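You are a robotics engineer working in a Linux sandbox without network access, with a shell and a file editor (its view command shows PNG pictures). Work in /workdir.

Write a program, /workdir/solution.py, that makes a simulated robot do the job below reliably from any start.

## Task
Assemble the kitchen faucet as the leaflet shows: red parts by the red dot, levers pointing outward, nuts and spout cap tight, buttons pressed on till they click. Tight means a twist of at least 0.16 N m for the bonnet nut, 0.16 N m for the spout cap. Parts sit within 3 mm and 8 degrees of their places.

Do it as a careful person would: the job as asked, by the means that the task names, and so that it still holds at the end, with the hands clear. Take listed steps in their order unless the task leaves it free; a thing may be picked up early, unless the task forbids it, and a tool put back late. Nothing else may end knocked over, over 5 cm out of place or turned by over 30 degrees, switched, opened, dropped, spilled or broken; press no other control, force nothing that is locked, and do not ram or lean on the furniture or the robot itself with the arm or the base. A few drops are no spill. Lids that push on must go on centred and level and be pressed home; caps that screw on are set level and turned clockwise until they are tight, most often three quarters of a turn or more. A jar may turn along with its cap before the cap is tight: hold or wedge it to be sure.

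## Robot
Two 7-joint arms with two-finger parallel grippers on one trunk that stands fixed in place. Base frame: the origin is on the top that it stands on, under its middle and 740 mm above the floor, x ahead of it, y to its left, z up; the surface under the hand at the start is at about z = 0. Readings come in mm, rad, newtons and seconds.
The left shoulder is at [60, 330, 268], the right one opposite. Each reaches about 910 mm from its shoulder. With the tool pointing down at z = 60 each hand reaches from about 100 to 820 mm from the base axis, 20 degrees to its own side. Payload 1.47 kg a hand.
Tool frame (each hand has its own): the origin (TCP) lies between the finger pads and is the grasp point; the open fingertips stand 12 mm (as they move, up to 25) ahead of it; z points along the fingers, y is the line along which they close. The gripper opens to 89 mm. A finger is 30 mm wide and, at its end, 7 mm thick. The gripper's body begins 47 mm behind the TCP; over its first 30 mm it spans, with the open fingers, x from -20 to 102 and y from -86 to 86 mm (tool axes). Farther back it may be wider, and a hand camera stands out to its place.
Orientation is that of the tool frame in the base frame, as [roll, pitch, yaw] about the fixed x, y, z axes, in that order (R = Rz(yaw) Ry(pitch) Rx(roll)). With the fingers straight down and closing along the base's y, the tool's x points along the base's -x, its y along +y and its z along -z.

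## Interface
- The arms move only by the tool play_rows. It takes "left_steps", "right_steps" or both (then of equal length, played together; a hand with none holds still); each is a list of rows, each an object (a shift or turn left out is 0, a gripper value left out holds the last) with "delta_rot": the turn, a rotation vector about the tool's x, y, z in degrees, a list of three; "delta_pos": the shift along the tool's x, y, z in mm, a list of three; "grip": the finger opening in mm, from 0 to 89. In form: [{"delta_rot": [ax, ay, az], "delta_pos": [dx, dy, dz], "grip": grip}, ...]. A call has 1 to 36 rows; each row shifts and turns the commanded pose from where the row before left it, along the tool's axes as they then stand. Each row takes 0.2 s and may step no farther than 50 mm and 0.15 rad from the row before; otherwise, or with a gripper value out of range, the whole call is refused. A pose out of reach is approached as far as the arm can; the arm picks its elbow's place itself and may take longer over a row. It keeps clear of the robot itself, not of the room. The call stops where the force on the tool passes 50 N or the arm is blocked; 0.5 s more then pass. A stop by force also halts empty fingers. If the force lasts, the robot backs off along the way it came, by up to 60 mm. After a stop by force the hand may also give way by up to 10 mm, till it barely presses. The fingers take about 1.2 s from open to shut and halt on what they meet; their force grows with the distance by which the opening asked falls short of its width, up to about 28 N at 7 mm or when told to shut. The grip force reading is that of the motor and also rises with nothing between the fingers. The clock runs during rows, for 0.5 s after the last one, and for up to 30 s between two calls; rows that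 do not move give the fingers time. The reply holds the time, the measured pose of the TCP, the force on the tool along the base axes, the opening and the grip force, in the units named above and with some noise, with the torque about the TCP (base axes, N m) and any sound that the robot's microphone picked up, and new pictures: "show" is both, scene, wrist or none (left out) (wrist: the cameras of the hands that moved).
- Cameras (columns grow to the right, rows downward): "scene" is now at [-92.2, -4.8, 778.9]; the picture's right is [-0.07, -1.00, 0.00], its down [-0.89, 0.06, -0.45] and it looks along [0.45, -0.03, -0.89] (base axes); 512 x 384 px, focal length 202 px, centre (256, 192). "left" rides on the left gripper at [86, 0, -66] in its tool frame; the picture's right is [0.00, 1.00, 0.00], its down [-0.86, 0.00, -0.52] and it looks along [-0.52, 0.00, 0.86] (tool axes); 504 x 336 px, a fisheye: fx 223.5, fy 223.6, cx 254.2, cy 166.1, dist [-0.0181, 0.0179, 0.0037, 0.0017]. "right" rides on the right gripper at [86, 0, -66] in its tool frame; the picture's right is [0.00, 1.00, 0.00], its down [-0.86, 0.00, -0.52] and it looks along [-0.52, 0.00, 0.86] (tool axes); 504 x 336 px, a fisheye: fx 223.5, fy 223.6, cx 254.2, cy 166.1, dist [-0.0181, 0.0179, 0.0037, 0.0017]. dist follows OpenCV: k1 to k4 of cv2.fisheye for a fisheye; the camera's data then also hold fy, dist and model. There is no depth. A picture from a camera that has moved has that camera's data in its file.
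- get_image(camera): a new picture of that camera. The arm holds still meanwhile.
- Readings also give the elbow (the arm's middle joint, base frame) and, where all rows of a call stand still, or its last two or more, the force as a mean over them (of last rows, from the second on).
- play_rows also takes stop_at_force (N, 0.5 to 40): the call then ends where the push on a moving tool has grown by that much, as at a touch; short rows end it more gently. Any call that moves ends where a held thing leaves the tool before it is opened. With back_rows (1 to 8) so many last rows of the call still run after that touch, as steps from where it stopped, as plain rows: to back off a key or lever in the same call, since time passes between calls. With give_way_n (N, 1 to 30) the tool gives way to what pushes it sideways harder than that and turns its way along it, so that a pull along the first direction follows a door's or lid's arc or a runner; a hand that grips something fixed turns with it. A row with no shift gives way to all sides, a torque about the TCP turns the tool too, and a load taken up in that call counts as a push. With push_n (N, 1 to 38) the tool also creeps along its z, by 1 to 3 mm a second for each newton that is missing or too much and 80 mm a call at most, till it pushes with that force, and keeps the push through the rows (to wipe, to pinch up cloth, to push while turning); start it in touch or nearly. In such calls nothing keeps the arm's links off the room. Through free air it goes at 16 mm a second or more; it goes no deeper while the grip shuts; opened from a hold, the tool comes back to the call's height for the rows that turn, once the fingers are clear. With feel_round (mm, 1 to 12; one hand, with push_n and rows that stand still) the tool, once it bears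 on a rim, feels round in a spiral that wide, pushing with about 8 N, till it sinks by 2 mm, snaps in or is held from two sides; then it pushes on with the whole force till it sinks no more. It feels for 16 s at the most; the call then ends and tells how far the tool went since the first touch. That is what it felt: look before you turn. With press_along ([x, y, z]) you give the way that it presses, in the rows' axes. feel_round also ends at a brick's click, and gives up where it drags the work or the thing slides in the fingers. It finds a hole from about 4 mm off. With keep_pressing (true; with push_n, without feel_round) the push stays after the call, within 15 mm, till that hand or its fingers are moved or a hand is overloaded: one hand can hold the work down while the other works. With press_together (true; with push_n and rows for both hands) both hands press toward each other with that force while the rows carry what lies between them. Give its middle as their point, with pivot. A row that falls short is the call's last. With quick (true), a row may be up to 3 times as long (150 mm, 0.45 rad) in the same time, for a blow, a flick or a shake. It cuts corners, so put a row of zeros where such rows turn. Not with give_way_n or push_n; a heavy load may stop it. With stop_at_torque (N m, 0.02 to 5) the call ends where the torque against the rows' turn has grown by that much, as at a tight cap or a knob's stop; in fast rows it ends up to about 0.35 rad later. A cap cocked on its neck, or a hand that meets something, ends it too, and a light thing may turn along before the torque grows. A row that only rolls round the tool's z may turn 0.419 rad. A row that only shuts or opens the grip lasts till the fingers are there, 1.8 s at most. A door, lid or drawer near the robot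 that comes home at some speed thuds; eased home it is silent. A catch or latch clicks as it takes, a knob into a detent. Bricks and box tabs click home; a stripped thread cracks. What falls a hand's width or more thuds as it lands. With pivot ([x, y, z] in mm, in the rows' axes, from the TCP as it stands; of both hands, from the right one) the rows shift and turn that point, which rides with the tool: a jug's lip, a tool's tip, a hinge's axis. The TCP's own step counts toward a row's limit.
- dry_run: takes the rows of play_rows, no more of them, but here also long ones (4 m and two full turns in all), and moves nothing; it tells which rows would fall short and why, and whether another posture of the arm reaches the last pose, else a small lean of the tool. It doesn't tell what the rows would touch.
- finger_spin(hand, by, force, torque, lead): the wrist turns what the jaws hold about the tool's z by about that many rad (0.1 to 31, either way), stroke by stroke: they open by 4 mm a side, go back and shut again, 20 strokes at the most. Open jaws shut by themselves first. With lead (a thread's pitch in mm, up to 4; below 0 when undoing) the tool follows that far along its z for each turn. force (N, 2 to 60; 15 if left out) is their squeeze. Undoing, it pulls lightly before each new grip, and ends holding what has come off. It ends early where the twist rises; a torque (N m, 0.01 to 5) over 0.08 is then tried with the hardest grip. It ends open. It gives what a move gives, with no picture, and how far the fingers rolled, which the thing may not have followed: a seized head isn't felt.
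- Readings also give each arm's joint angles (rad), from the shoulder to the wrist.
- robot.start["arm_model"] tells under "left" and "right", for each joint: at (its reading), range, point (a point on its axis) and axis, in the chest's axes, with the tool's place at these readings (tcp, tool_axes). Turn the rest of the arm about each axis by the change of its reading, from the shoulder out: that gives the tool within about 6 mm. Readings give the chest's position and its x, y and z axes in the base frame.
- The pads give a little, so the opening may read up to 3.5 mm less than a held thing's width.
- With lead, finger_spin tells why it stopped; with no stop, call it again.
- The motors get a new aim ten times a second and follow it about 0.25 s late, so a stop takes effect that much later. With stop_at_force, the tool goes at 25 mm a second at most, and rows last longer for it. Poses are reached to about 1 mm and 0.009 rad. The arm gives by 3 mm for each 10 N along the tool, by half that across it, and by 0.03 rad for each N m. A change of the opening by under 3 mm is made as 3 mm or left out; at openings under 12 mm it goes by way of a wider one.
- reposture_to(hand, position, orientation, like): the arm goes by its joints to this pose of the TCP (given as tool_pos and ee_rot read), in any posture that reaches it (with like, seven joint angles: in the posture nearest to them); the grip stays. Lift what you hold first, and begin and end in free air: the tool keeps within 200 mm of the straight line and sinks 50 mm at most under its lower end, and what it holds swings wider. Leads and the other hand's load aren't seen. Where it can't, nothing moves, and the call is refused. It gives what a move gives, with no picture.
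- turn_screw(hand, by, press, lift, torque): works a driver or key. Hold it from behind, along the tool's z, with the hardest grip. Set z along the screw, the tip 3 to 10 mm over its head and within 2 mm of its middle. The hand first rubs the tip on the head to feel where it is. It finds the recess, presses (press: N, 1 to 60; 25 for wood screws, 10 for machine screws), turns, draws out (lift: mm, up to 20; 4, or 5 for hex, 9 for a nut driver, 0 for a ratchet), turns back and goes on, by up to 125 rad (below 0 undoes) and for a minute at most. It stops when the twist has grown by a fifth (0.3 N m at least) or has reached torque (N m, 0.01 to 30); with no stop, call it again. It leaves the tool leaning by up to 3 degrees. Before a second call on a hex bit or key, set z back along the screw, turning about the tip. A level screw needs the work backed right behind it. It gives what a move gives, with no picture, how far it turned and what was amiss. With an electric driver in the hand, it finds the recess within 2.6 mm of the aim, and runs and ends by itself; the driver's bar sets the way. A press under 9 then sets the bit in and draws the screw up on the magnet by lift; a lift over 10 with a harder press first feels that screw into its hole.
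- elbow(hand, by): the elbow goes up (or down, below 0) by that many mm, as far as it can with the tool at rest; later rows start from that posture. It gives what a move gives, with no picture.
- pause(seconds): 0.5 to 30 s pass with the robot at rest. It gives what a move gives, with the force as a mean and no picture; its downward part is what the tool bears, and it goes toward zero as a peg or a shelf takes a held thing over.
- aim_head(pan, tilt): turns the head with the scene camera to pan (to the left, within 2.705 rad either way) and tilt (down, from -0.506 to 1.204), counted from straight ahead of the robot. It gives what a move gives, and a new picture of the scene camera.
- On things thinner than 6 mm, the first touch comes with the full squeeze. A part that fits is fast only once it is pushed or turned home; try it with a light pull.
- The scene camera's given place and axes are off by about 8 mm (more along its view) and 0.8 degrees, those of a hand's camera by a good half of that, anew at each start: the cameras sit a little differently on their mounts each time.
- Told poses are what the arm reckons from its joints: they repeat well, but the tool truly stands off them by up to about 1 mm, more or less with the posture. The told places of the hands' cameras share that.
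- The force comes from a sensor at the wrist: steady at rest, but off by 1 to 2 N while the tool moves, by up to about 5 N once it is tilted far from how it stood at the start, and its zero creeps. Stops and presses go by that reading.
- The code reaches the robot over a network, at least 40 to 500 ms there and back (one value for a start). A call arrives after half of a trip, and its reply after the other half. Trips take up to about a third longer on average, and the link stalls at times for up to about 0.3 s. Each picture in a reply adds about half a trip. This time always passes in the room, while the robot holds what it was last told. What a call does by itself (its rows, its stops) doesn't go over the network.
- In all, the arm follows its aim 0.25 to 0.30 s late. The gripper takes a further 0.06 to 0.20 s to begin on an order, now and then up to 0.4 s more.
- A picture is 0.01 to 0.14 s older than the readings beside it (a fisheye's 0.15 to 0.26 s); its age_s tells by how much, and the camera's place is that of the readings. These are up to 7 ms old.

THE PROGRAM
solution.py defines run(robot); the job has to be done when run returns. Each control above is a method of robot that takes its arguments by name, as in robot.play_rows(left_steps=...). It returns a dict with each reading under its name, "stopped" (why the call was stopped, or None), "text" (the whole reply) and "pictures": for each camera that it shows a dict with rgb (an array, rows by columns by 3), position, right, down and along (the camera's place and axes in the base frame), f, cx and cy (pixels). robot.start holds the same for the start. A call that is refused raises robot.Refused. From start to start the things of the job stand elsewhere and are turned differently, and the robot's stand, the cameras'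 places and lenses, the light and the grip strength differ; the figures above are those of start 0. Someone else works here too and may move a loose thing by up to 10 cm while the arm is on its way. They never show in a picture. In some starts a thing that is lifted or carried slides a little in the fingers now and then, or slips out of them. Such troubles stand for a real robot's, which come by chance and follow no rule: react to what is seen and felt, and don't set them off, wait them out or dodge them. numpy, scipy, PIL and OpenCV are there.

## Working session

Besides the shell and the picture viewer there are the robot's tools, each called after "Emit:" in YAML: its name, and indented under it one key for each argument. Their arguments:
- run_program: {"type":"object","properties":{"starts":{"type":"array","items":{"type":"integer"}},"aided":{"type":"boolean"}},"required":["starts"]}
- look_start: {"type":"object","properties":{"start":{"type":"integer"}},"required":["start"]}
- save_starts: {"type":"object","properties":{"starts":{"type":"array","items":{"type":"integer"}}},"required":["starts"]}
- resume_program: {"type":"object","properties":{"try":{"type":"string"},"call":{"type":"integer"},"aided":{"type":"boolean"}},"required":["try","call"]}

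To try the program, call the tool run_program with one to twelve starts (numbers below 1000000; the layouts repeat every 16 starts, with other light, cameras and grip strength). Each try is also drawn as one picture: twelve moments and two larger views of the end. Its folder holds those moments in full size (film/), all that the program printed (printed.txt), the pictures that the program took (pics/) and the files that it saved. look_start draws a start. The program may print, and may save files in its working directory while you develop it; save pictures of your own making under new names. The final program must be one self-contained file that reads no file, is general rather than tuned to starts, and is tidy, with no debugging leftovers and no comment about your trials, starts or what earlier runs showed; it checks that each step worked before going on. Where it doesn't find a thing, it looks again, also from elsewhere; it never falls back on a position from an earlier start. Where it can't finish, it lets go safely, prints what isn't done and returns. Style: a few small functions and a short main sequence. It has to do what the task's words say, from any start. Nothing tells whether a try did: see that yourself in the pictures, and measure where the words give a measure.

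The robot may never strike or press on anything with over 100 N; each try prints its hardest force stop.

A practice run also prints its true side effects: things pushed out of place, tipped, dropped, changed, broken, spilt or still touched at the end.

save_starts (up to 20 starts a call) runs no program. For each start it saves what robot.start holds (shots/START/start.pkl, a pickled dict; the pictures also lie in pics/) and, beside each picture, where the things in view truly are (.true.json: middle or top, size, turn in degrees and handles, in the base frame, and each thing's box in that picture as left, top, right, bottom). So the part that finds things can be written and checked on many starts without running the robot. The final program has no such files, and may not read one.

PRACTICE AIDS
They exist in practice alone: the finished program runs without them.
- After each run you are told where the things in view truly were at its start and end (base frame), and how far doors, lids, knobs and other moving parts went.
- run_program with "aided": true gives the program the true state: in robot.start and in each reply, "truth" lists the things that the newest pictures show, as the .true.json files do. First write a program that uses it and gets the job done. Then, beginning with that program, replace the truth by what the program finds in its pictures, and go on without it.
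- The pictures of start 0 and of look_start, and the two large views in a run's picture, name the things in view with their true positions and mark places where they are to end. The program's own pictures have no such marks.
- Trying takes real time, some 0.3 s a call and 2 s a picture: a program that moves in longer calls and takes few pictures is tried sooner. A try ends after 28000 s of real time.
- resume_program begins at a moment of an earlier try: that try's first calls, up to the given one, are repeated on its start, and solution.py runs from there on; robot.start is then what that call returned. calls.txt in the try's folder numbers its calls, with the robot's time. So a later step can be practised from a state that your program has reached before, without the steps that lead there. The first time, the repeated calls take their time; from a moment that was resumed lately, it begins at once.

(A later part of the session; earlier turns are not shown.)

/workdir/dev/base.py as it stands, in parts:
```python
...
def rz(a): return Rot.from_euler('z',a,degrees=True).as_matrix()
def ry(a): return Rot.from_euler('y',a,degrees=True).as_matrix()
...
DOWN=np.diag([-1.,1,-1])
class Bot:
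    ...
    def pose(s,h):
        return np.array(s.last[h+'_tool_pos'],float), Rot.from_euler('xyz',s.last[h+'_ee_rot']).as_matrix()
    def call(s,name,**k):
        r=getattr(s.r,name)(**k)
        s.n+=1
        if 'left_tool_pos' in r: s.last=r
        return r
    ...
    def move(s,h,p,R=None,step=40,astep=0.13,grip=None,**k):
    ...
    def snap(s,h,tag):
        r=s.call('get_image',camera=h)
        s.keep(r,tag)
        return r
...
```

```bash
cd /workdir && ls -R runs/003_start0 | head -70; head -c 3500 runs/003_start0/printed.txt; cat runs/003_start0/calls.txt | cut -c1-200
```

```text
runs/003_start0:
calls.txt
film
film.png
leaf0.pkl
leaf1.pkl
leaf2.pkl
leaf3.pkl
leaf4.pkl
leaf5.pkl
leaf6.pkl
pics
printed.txt
solution.py

runs/003_start0/film:
00_0s.png
01_0s.png
02_6s.png
03_6s.png
04_6s.png
05_6s.png
06_12s.png
07_12s.png
08_12s.png
09_12s.png
10_15s.png
11_15s.png

runs/003_start0/pics:
000_left.json
000_left.png
000_right.json
000_right.png
000_scene.json
000_scene.png
003_right.json
003_right.png
006_right.json
006_right.png
008_right.json
008_right.png
010_right.json
010_right.png
013_right.json
013_right.png
015_right.json
015_right.png
017_right.json
017_right.png
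/workdir/runs/003_start0 True
[{'name': 'hot cartridge', 'centre': [476.0, 135.0, 30.0], 'size': [24.0, 24.0, 60.0], 'yaw': 133.0, 'tilt': 0, 'foot_top_z': [0.0, 60.0]}, {'name': 'bell cover', 'centre': [268.0, 302.0, 20.0], 'size': [51.0, 51.0, 40.0], 'yaw': 67.0, 'tilt': 0, 'foot_top_z': [0.0, 40.0]}, {'name': 'lever handle', 'centre': [186.0, -110.0, 8.0], 'size': [79.0, 26.0, 16.0], 'yaw': -4.0, 'tilt': 0, 'foot_top_z': [0.0, 16.0]}, {'name': 'cold cartridge', 'centre': [489.0, -53.0, 30.0], 'size': [24.0, 24.0, 60.0], 'yaw': -104.0, 'tilt': 0, 'foot_top_z': [0.0, 60.0]}, {'name': 'bell cover', 'centre': [506.0, 253.0, 20.0], 'size': [51.0, 51.0, 40.0], 'yaw': 169.0, 'tilt': 0, 'foot_top_z': [0.0, 40.0]}, {'name': 'lever handle', 'centre': [145.0, -169.0, 8.0], 'size': [79.0, 26.0, 16.0], 'yaw': -169.0, 'tilt': 0, 'foot_top_z': [0.0, 16.0]}, {'name': 'spray diverter', 'centre': [419.0, 362.0, 14.0], 'size': [19.0, 19.0, 27.0], 'yaw': -9.0, 'tilt': 0, 'foot_top_z': [0.0, 28.0]}, {'name': 'bearing ring', 'centre': [342.0, 343.0, 5.0], 'size': [43.0, 43.0, 9.0], 'yaw': 91.0, 'tilt': 0, 'foot_top_z': [0.0, 9.0]}, {'name': 'swivel spout', 'centre': [375.0, -396.0, 29.0], 'size': [40.0, 182.0, 87.0], 'yaw': 144.0, 'tilt': 15, 'foot_top_z': [-37.0, 95.0]}, {'name': 'bonnet nut', 'centre': [173.0, 4.0, 8.0], 'size': [34.0, 39.0, 15.0], 'yaw': -149.0, 'tilt': 0, 'foot_top_z': [0.0, 15.0]}, {'name': 'hot button', 'centre': [202.0, -262.0, 6.0], 'size': [21.0, 21.0, 13.0], 'yaw': 75.0, 'tilt': 0, 'foot_top_z': [0.0, 13.0]}, {'name': 'bonnet nut', 'centre': [299.0, 65.0, 8.0], 'size': [34.0, 39.0, 15.0], 'yaw': 24.0, 'tilt': 0, 'foot_top_z': [0.0, 15.0]}, {'name': 'cold button', 'centre': [178.0, -219.0, 6.0], 'size': [21.0, 21.0, 13.0], 'yaw': -17.0, 'tilt': 0, 'foot_top_z': [0.0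, 13.0]}, {'name': 'spout cap', 'centre': [339.0, -264.0, 16.0], 'size': [40.0, 40.0, 32.0], 'yaw': 27.0, 'tilt': 0, 'foot_top_z': [0.0, 32.0]}, {'name': 'leaflet', 'centre': [654.0, -36.0, 133.0], 'size': [420.0, 193.0, 265.0], 'yaw': -83.0, 'tilt': 0, 'foot_top_z': [0.0, 265.0]}]
time_s: 2.0
left_tool_pos: [249.5, 379.7, 384.7]
left_ee_rot: [-3.14, 0.002, 3.141]
left_ft_force: [0.0, 0.0, 0.0]
left_torque: [0.0, -0.01, 0.0]
left_finger_gap: 88.8
left_grasp_force: 0.1
left_joint angles: [0.878, -1.147, -0.422, 2.246, -0.417, 1.972, -2.618]
left_elbow: [-82.1, 534.0, 431.9]
right_tool_pos: [358.7, -157.2, 362.4]
right_ee_rot: [3.142, 0.0, 3.142]
right_ft_force: [0.0, -0.1, -0.1]
right_torque: [0.01, -0.01, 0.0]
right_finger_gap: 88.8
right_grasp_force: 0.0
right_joint angles: [1.002, -0.48, -0.354, 2.077, -0.162, 1.518, -2.449]
right_elbow: [25.8, -416.8, 551.1]
left joints allow a turn about the tool's z of: [1.745, -6.283]
chest position: [0.1, -0.2, 267.7]
chest axes: [[1.0, 0.0001, 0.0], [-0.0001, 1.0, 0.0], [0.0, 0.0, 1.0]]
head pan, tilt: [-0.07, 1.1]
[433. -63. 316.] time_s: 3.7
left_tool_pos: [249.5, 379.7, 384.7]
left_ee_rot: [3.141, 0.0, 3.141]
left_ft_force: [-0.1, 0.1, -0.1]
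left_torque: [-0.02, -0.01, 0.0]
left_finger_gap: 88.8
left_grasp_force: 0.0
left_joint angles: [0.878, -1.147, -0.422, 2.246, -0.419, 1.972, -2.618]
left_elbow: [-81.1, 534.0, 431.9]
right_tool_pos: [433.3, -62.8, 315.4]
right_ee_rot: [-3.134, 0.52, -3.02]
right_ft_force: [-0.5, -0.6, -0.2]
right_torque: [0.08, -0.12, 0.07]
right_finger_gap: 88.8
right_grasp_force: 0.1
right_joint angles: [0.962, -0.382, -0.201, 2.318, -0.524, 0.836, -2.218]
right_elbow: [33.1, -387.0, 559.0]
right join1 2.0 s play_rows
2 3.7 s play_rows
3 3.9 s get_image
4 6.3 s play_rows
5 6.4 s get_image
6 8.6 s play_rows
7 8.8 s get_image
8 10.4 s play_rows
9 10.6 s get_image
10 11.8 s play_rows
11 11.9 s get_image
12 13.3 s play_rows
13 13.4 s get_image
14 15.0 s play_rows
15 15.1 s get_image
```

View /workdir/runs/003_start0/film.png

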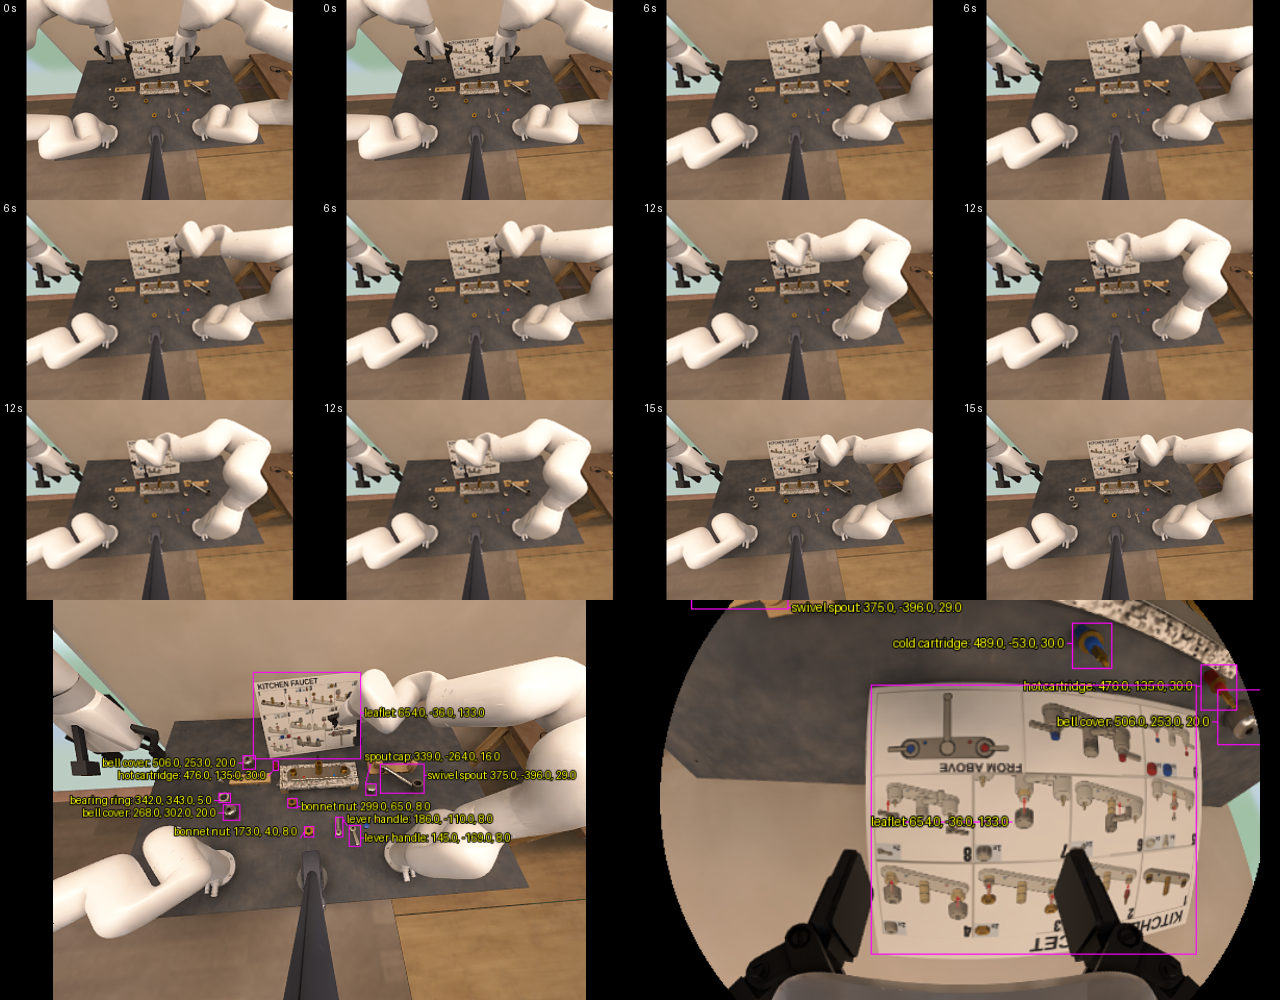

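```bash
cd /workdir && cat > dev/vis.py <<'E'
import numpy as np, cv2, pickle
def project(c,P):
    P=np.asarray(P,float)-c['position']
    x=P@c['right'];y=P@c['down'];z=P@c['along']
    if c.get('model')=='fisheye':
        r=np.hypot(x,y)+1e-9; th=np.arctan2(r,z); k=c['dist']; t2=th*th
        d=th*(1+t2*(k[0]+t2*(k[1]+t2*(k[2]+t2*k[3]))))
        return np.stack([c['cx']+c['f']*d*x/r,c['cy']+c['fy']*d*y/r],-1)
    return np.stack([c['cx']+c['f']*x/z,c['cy']+c['f']*y/z],-1)
def rays(c,uv):
    uv=np.asarray(uv,float)
    x=(uv[...,0]-c['cx'])/c['f'];y=(uv[...,1]-c['cy'])/c.get('fy',c['f'])
    if c.get('model')=='fisheye':
        d=np.hypot(x,y)+1e-9;th=d.copy();k=c['dist']
        for _ in range(8):
            t2=th*th; th=d/(1+t2*(k[0]+t2*(k[1]+t2*(k[2]+t2*k[3]))))
        s=np.sin(th)/d; x,y,z=x*s,y*s,np.cos(th)
    else:
        n=np.sqrt(x*x+y*y+1);x,y,z=x/n,y/n,1/n
    return x[...,None]*c['right']+y[...,None]*c['down']+z[...,None]*c['along']
def onz(c,uv,z):
    d=rays(c,uv); return c['position']+d*((z-c['position'][2])/d[...,2])[...,None]
def plane(c,o,u,v,w,h,res,interp=cv2.INTER_CUBIC):
    a,b=np.meshgrid(np.arange(int(w/res))*res,np.arange(int(h/res))*res)
    P=np.array(o,float)+a[...,None]*np.array(u,float)+b[...,None]*np.array(v,float)
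    m=project(c,P).astype(np.float32)
    return cv2.remap(c['rgb'],m[...,0],m[...,1],interp)
def load(f,cam=None):
    r=pickle.load(open(f,'rb')); 
    return r['pictures'][cam] if cam else list(r['pictures'].values())[0]
def save(f,im): cv2.imwrite(f,np.ascontiguousarray(im[...,::-1]) if im.ndim==3 else im)
def pinhole(c,target,up,f,w,h):
    al=np.array(target,float)-c['position'];al/=np.linalg.norm(al)
    r=np.cross(al,up);r/=np.linalg.norm(r);d=np.cross(al,r)
    return plane(c,c['position']+al*f-r*w/2-d*h/2,r,d,w,h,1)
E
cd dev && python3 -c "
from vis import *
ims=[]
for i in range(7):
    c=load(f'../runs/003_start0/leaf{i}.pkl')
    ims.append(cv2.resize(c['rgb'][::-1,::-1],None,fx=2,fy=2,interpolation=cv2.INTER_CUBIC))
save('m.png',np.vstack([np.hstack(ims[1:3]),np.hstack(ims[4:6])]))
"
```

```text
(no output)
```

View /workdir/dev/m.png

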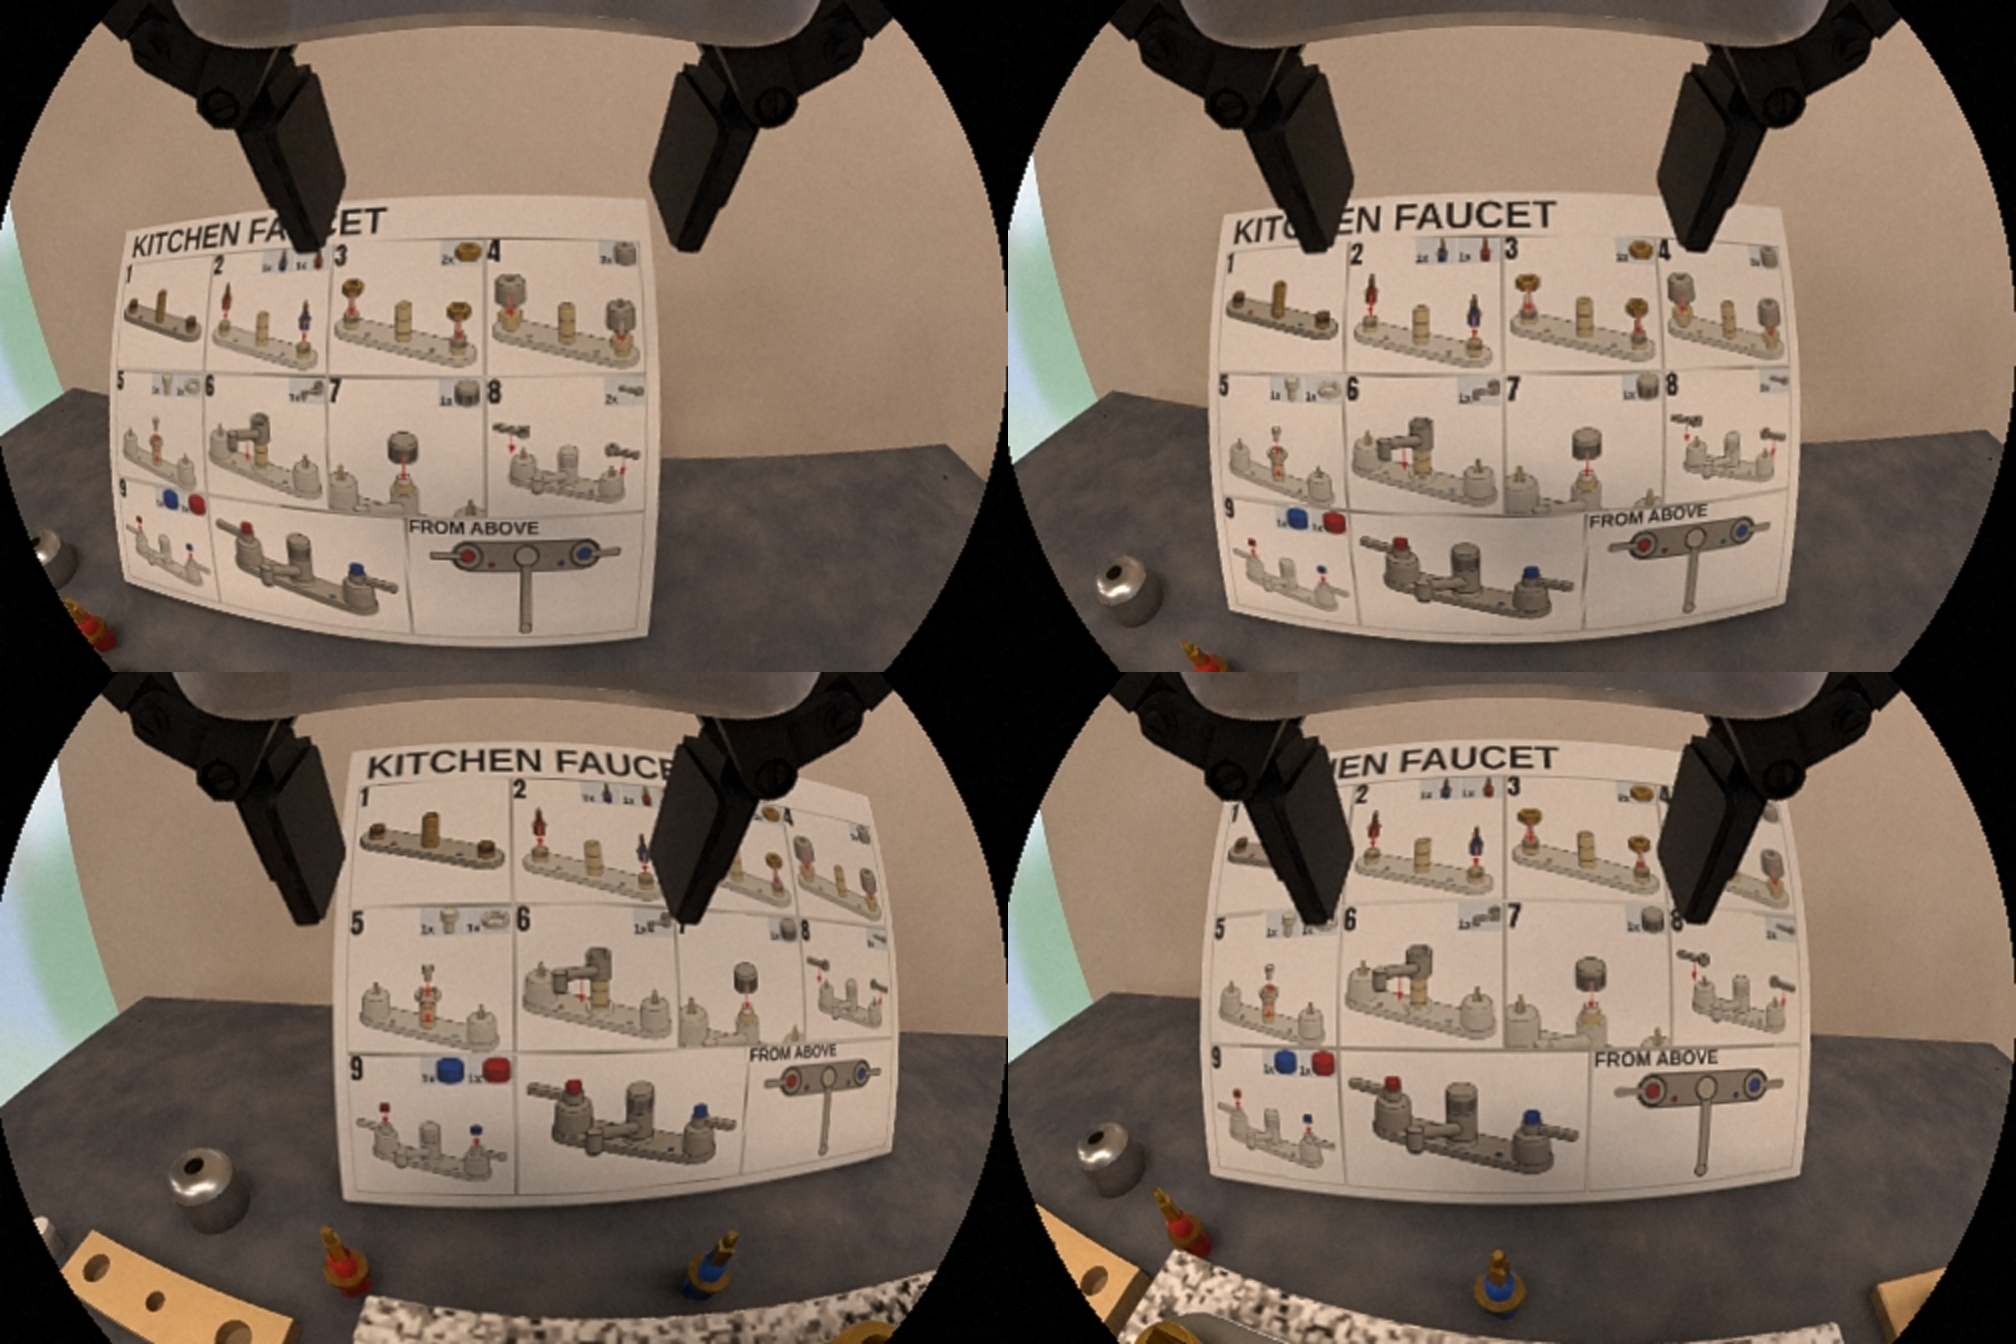

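```bash
cd /workdir/dev && python3 -c "
from vis import *
def un(x,y): return [503-(x-.5)/2,335-(y-.5)/2]
def tri(obs):
    A=np.zeros((3,3));b=np.zeros(3)
    for c,uv in obs:
        d=rays(c,uv);M=np.eye(3)-np.outer(d,d);A+=M;b+=M@c['position']
    return np.linalg.solve(A,b)
C=[load(f'../runs/003_start0/leaf{i}.pkl') for i in (1,2,4)]
for pts in [[(126,232),(216,212),(352,751-672)],[(646,199),(772,208),(868,797-672)],[(125,581),(222,608),(343,1198-672)],[(648,636),(777,602),(891,1151-672)]]:
    print(tri([(c,un(*p)) for c,p in zip(C,pts)]))
# faucet body position
c=load('../shots/0/start.pkl','right')
save('m.png',plane(c,[620,480,30],[0,-1,0],[-1,0,0],1000,520,0.6))
"
```

```text
[680.81386976 178.78946646 263.05880457]
[ 736.56859655 -236.79152246  263.27123354]
[532.95522443 159.8222012    4.56752693]
[ 585.61666703 -256.41973379    4.23231642]
```

View /workdir/dev/m.png

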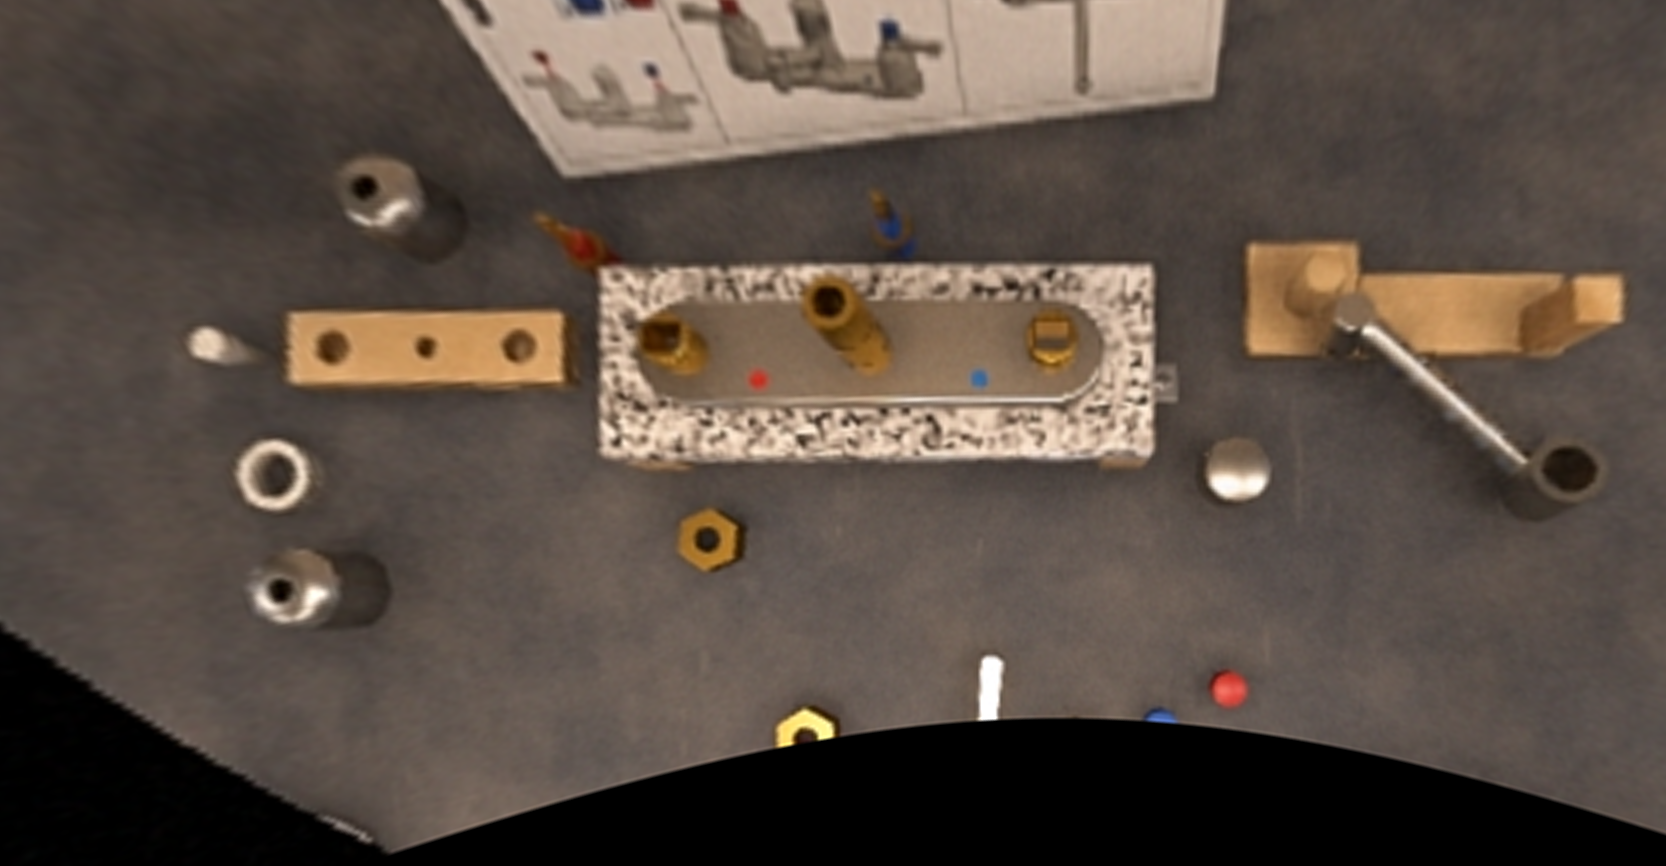

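```bash
cd /workdir && cat > dev/e2.py <<'E'
CAM=np.array([86,0,-66.]); AL=np.array([-0.517,0,0.856])
def look(b,h,target,dist,yaw,elev,tag):
    # camera looks along heading yaw, elev degrees below horizontal
    R=rz(yaw)@ry(elev-58.9)@DOWN
    cp=np.array(target,float)-R@AL*dist
    p=cp-R@CAM
    r=b.move(h,p,R,grip=89)
    if r['stopped'] or np.linalg.norm(np.array(r[h+'_tool_pos'])-p)>3: print(tag,np.round(p),r['text'])
    b.call('pause',seconds=0.5)
    b.snap(h,tag)
def up(b,h,z=230):
    p,R=b.pose(h); p[2]=max(p[2],z); b.move(h,p,R)
def run(robot):
    b=Bot(robot)
    b.move('left',[250,400,385],DOWN)
    TL=np.array([680.8,178.8,263]);TR=np.array([736.6,-236.8,263]);BL=np.array([533,159.8,4.5])
    i=0
    for v in (0.24,0.52,0.80):
        for u in (0.14,0.38,0.62,0.86)[::1 if v!=0.52 else -1]:
            t=TL+(TR-TL)*u+(BL-TL)*v
            look(b,'right',t,150,7.6,35 if v<0.7 else 50,f'leaf{i}'); i+=1
    up(b,'right')
    look(b,'right',[400,-140,75],150,0,90,'cold0')
    look(b,'right',[400,-140,75],150,0,60,'cold1')
    look(b,'right',[400,-140,75],170,0,35,'cold2')
    up(b,'right')
    look(b,'right',[400,-35,125],150,0,90,'post0')
    look(b,'right',[400,-35,110],190,0,60,'post1')
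    look(b,'right',[400,-35,100],200,0,30,'post2')
    up(b,'right')
    look(b,'right',[400,60,75],150,0,90,'hot0')
    look(b,'right',[400,60,75],150,0,60,'hot1')
    up(b,'right')
    look(b,'right',[489,-53,45],160,0,90,'cc0')
    up(b,'right')
    look(b,'right',[375,-396,40],230,0,90,'sp0')
    look(b,'right',[375,-396,40],230,0,59,'sp1')
    look(b,'right',[375,-396,40],250,-40,35,'sp2')
    up(b,'right')
    look(b,'right',[339,-264,20],150,0,59,'cap0')
    up(b,'right')
    look(b,'right',[186,-110,8],150,0,90,'lev0')
    look(b,'right',[186,-110,8],150,60,59,'lev1')
    up(b,'right')
    look(b,'right',[190,-240,8],150,60,59,'but1')
    up(b,'right')
    b.move('right',[300,-400,385],DOWN)
    look(b,'left',[299,65,8],150,0,90,'nut0')
    look(b,'left',[299,65,8],150,0,59,'nut1')
    up(b,'left')
    look(b,'left',[476,135,45],160,0,90,'hc0')
    up(b,'left')
    look(b,'left',[476,135,35],150,-90,59,'hc1')
    look(b,'left',[476,135,35],190,-90,35,'hc2')
    up(b,'left')
    look(b,'left',[419,362,14],150,0,59,'div0')
    look(b,'left',[419,362,14],190,0,35,'div1')
    up(b,'left')
    look(b,'left',[342,343,5],150,0,90,'ring0')
    look(b,'left',[342,343,5],150,0,59,'ring1')
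    up(b,'left')
    look(b,'left',[268,302,30],150,0,90,'bell0')
    look(b,'left',[268,302,30],150,-40,59,'bell1')
    up(b,'left')
E
cat dev/base.py dev/e2.py > solution.py
```

```text
(no output)
```

Emit:
run_program:
  starts: [0]
  aided: true

```text
start 0: the program ran to its end; ended at 160 s after 134 calls; force stops 0; side effects: none; picture: runs/004_start0/film.png
truly, at the start (base frame, mm): hot cartridge middle [476.0, 135.0, 30.0], turned 133.0 degrees; bell cover middle [268.0, 302.0, 20.0], turned 67.0 degrees; lever handle middle [186.0, -110.0, 8.0], turned -4.0 degrees; cold cartridge middle [489.0, -53.0, 30.0], turned -104.0 degrees; bell cover middle [506.0, 253.0, 20.0], turned 169.0 degrees; lever handle middle [145.0, -169.0, 8.0], turned -169.0 degrees; spray diverter middle [419.0, 362.0, 14.0], turned -9.0 degrees; bearing ring middle [342.0, 343.0, 5.0], turned 91.0 degrees; swivel spout middle [375.0, -396.0, 29.0], turned 144.0 degrees; bonnet nut middle [173.0, 4.0, 8.0], turned -149.0 degrees; hot button middle [202.0, -262.0, 6.0], turned 75.0 degrees; bonnet nut middle [299.0, 65.0, 8.0], turned 24.0 degrees; cold button middle [178.0, -219.0, 6.0], turned -17.0 degrees; spout cap middle [339.0, -264.0, 16.0], turned 27.0 degrees; leaflet middle [654.0, -36.0, 133.0], turned -83.0 degrees
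truly, at the end (base frame, mm): hot cartridge middle [476.0, 135.0, 30.0], turned 133.0 degrees; bell cover middle [268.0, 302.0, 20.0], turned 67.0 degrees; lever handle middle [186.0, -110.0, 8.0], turned -4.0 degrees; cold cartridge middle [489.0, -53.0, 30.0], turned -104.0 degrees; bell cover middle [506.0, 253.0, 20.0], turned 169.0 degrees; lever handle middle [145.0, -169.0, 8.0], turned -169.0 degrees; spray diverter middle [419.0, 362.0, 14.0], turned -9.0 degrees; bearing ring middle [342.0, 343.0, 5.0], turned 91.0 degrees; swivel spout middle [375.0, -396.0, 29.0], turned 144.0 degrees; bonnet nut middle [173.0, 4.0, 8.0], turned -149.0 degrees; hot button middle [202.0, -262.0, 6.0], turned 75.0 degrees; bonnet nut middle [299.0, 65.0, 8.0], turned 24.0 degrees; cold button middle [178.0, -219.0, 6.0], turned -17.0 degrees; spout cap middle [339.0, -264.0, 16.0], turned 27.0 degrees
as the arm can: row 11 (row 11: joint 7 at its end (1 is at the shoulder); short by 9.0 mm and 0.105 rad)
right_tool_pos: [299.7, -399.5, 385.5]
right_ee_rot: [-3.14, 0.002, 3.14]
right_ft_force: [0.1, 0.4, -0.1]
right_torque: [-0.06, 0.01, 0.0]
right_finger_gap: 88.8
right_grasp_force: 0.1
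right_joint angles: [-1.936, 1.19, 2.566, 2.133, -0.609, 2.051, -2.482]
right_elbow: [-5.0, -579.1, 418.1]
left joints allow a turn about the tool's z of: [0.0, -6.109]
chest position: [0.1, -0.2, 267.7]
chest axes: [[1.0, 0.0, 0.0], [0.0, 1.0, 0.0], [0.0, 0.0, 1.0]]
head pan, tilt: [-0.07, 1.1]
hc2 [476. 185. 118.] time_s: 131.4
left_tool_pos: [484.4, 128.6, 126.2]
left_ee_rot: [-3.068, -0.112, 1.898]
left_ft_force: [-0.1, -0.2, -0.1]
left_torque: [0.04, -0.03, -0.02]
left_finger_gap: 88.8
left_grasp_force: 0.1
left_joint angles: [-0.593, 1.782, 1.998, 1.929, -1.539, 2.147, -3.061]
left_elbow: [328.0, 452.9, 228.2]
left hand out of reach, approached as far as the arm can: row 1 (row 1: joint 7 at its end (1 is at the shoulder); short by 12.0 mm and 0.122 rad)
right_tool_pos: [299.6, -399.7, 385.5]
right_ee_rot: [-3.14, 0.002, 3.14]
right_ft_force: [0.0, 0.5, 0.1]
right_torque: [-0.07, -0.01, 0.0]
right_finger_gap: 88.8
right_grasp_force: 0.0
right_joint angles: [-1.936, 1.19, 2.566, 2.133, -0.609, 2.051, -2.482]
right_elbow: [-5.0, -579.1, 418.1]
left joints allow a turn about the tool's z of: [0.0, -6.109]
chest position: [0.1, -0.2, 267.7]
chest axes: [[1.0, 0.0, 0.0], [0.0, 1.0, 0.0], [0.0, 0.0, 1.0]]
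head pan, tilt: [-0.07, 1.1]
div1 [369. 362.  97.] time_s: 139.8
left_tool_pos: [376.9, 361.8, 94.5]
left_ee_rot: [3.141, 0.36, -3.138]
left_ft_force: [-0.2, 0.0, -0.2]
left_torque: [0.0, -0.04, 0.02]
left_finger_gap: 88.8
left_grasp_force: 0.0
left_joint angles: [-2.103, 1.752, 1.747, 2.925, -1.7, 1.538, -2.344]
left_elbow: [-42.9, 606.0, 223.9]
left hand out of reach, approached as far as the arm can: row 4 (row 4: the arm would meet the robot's body; short by 9.0 mm and 0.052 rad)
right_tool_pos: [299.6, -399.6, 385.5]
right_ee_rot: [-3.14, 0.002, 3.14]
right_ft_force: [-0.1, 0.5, 0.1]
right_torque: [-0.07, -0.02, 0.0]
right_finger_gap: 88.8
right_grasp_force: 0.1
right_joint angles: [-1.936, 1.19, 2.566, 2.133, -0.609, 2.051, -2.482]
right_elbow: [-5.0, -579.1, 418.1]
left joints allow a turn about the tool's z of: [0.698, -2.443]
chest position: [-0.0, -0.2, 267.7]
chest axes: [[1.0, 0.0002, 0.0], [-0.0002, 1.0, 0.0], [0.0, 0.0, 1.0]]
head pan, tilt: [-0.07, 1.1]
```

```bash
cd /workdir/dev && grep -E "time_s|out of reach|joint angles" ../runs/004_start0/printed.txt | cut -c1-220; python3 -c "
from vis import *
TL=np.array([680.8,178.8,263]);TR=np.array([736.6,-236.8,263]);BL=np.array([533,159.8,4.5])
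u=(TR-TL)/420;v=(BL-TL)/297
C=[load(f'../runs/004_start0/leaf{i}.pkl') for i in range(12)]
res=0.22
a,b=np.meshgrid(np.arange(int(420/res))*res,np.arange(int(297/res))*res)
P=TL+a[...,None]*u+b[...,None]*v
best=np.full(a.shape,1e9);out=np.zeros(a.shape+(3,),np.uint8)
for c in C:
    m=project(c,P).astype(np.float32)
    d=np.hypot(m[...,0]-254,(m[...,1]-160))
    im=cv2.remap(c['rgb'],m[...,0],m[...,1],cv2.INTER_CUBIC)
    k=d<best;out[k]=im[k];best[k]=d[k]
save('m.png',out)
"
```

```text
but1 [ 194. -233.   70.] time_s: 105.6
left_joint angles: [0.864, -1.161, -0.45, 2.227, -0.452, 1.993, -2.665]
right_joint angles: [-1.897, 1.121, 2.564, 3.086, -0.56, 1.171, -2.979]
right hand out of reach, approached as far as the arm can: row 5 (row 5: the arm would meet the robot's body; short by 23.0 mm and 0.0 rad)
nut0 [338.  65.  57.] time_s: 113.9
left_joint angles: [1.314, 0.454, -0.763, 2.119, 0.6, 1.281, -2.979]
right_joint angles: [-1.937, 1.189, 2.566, 2.131, -0.607, 2.051, -2.482]
nut1 [308.  65.  70.] time_s: 117.0
left_joint angles: [1.681, -0.061, -0.871, 2.616, -0.105, 0.565, -2.232]
right_joint angles: [-1.936, 1.189, 2.566, 2.131, -0.607, 2.051, -2.482]
hc1 [476. 126.  97.] time_s: 129.1
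left_joint angles: [-0.595, 1.784, 2.0, 1.927, -1.541, 2.147, -3.065]
left hand out of reach, approached as far as the arm can: row 11 (row 11: joint 7 at its end (1 is at the shoulder); short by 9.0 mm and 0.105 rad)
right_joint angles: [-1.936, 1.19, 2.566, 2.133, -0.609, 2.051, -2.482]
hc2 [476. 185. 118.] time_s: 131.4
left_joint angles: [-0.593, 1.782, 1.998, 1.929, -1.539, 2.147, -3.061]
left hand out of reach, approached as far as the arm can: row 1 (row 1: joint 7 at its end (1 is at the shoulder); short by 12.0 mm and 0.122 rad)
right_joint angles: [-1.936, 1.19, 2.566, 2.133, -0.609, 2.051, -2.482]
div1 [369. 362.  97.] time_s: 139.8
left_joint angles: [-2.103, 1.752, 1.747, 2.925, -1.7, 1.538, -2.344]
left hand out of reach, approached as far as the arm can: row 4 (row 4: the arm would meet the robot's body; short by 9.0 mm and 0.052 rad)
right_joint angles: [-1.936, 1.19, 2.566, 2.133, -0.609, 2.051, -2.482]
```

View /workdir/dev/m.png

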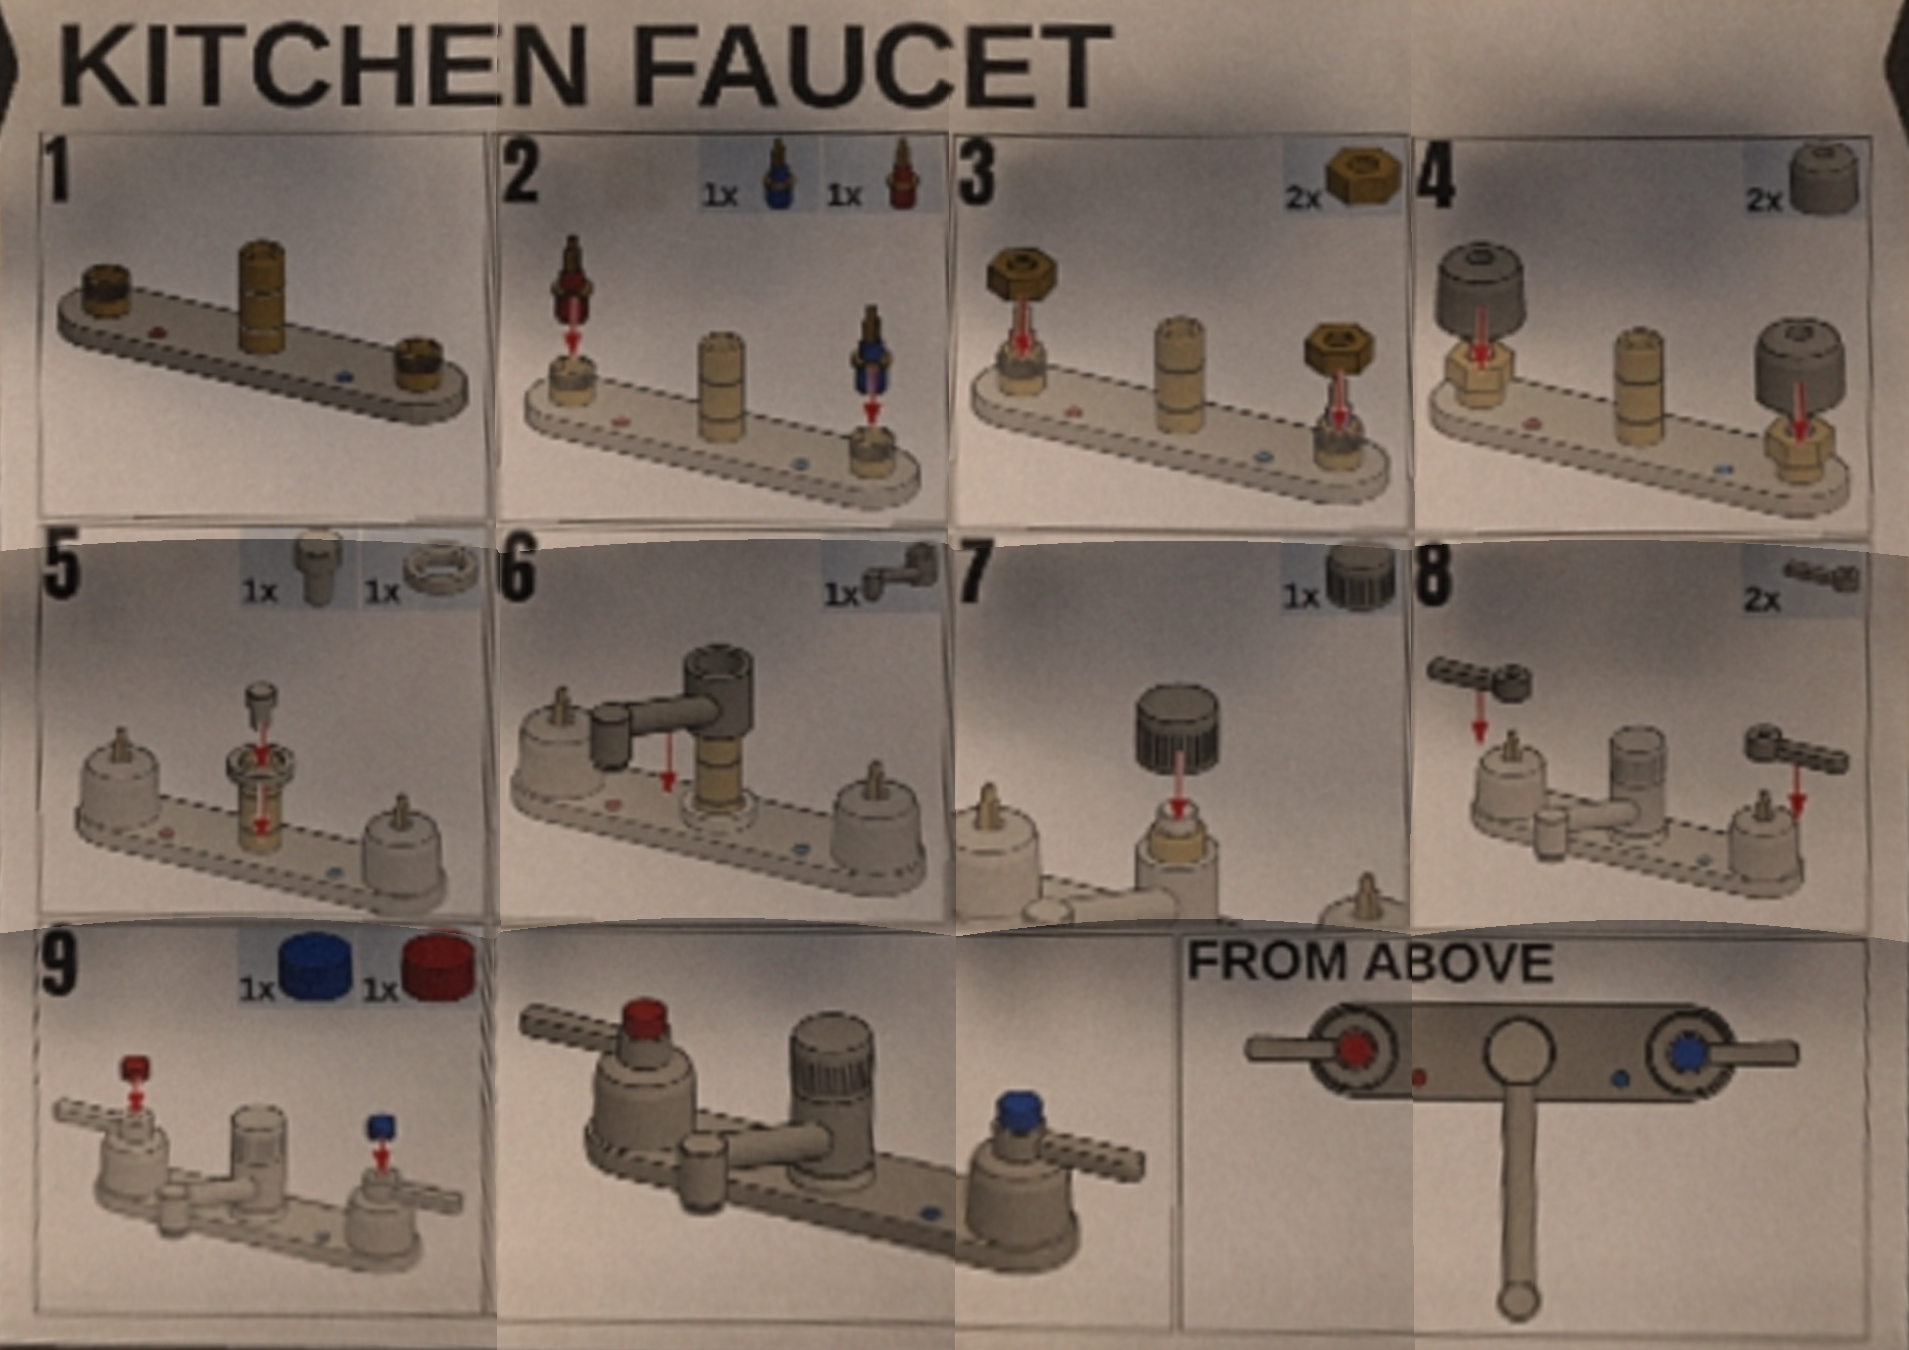

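```bash
cd /workdir/dev && cat > mont.py <<'E'
import sys
from vis import *
def mont(run,names,crop=None,s=2,cols=3,out='m.png'):
    ims=[]
    for n in names:
        c=load(f'../runs/{run}/{n}.pkl')
        im=c['rgb']
        if crop: im=im[crop[1]:crop[3],crop[0]:crop[2]]
        im=cv2.resize(np.ascontiguousarray(im[::-1,::-1]),None,fx=s,fy=s,interpolation=cv2.INTER_CUBIC)
        cv2.putText(im,n,(5,20),0,0.7,(255,255,0),2)
        ims.append(im)
    grid(ims,cols,out)
def grid(ims,cols,out='m.png'):
    ims=list(ims)
    while len(ims)%cols: ims.append(ims[0]*0)
    save(out,np.vstack([np.hstack(ims[i:i+cols]) for i in range(0,len(ims),cols)]))
E
python3 -c "
from mont import *
mont('004_start0','cold0 cold1 cold2 post0 post1 post2 hot0 hot1 cc0 hc0 hc1 hc2'.split(),(254-60,166-60,254+60,166+60),4,4)
mont('004_start0','cap0 lev0 lev1 but1 nut0 nut1 div0 div1 ring0 ring1 bell0 bell1'.split(),(254-75,166-75,254+75,166+75),3.2,4,'m2.png')
mont('004_start0','sp0 sp1 sp2 post2'.split(),None,2,2,'m3.png')
"
```

```text
(no output)
```

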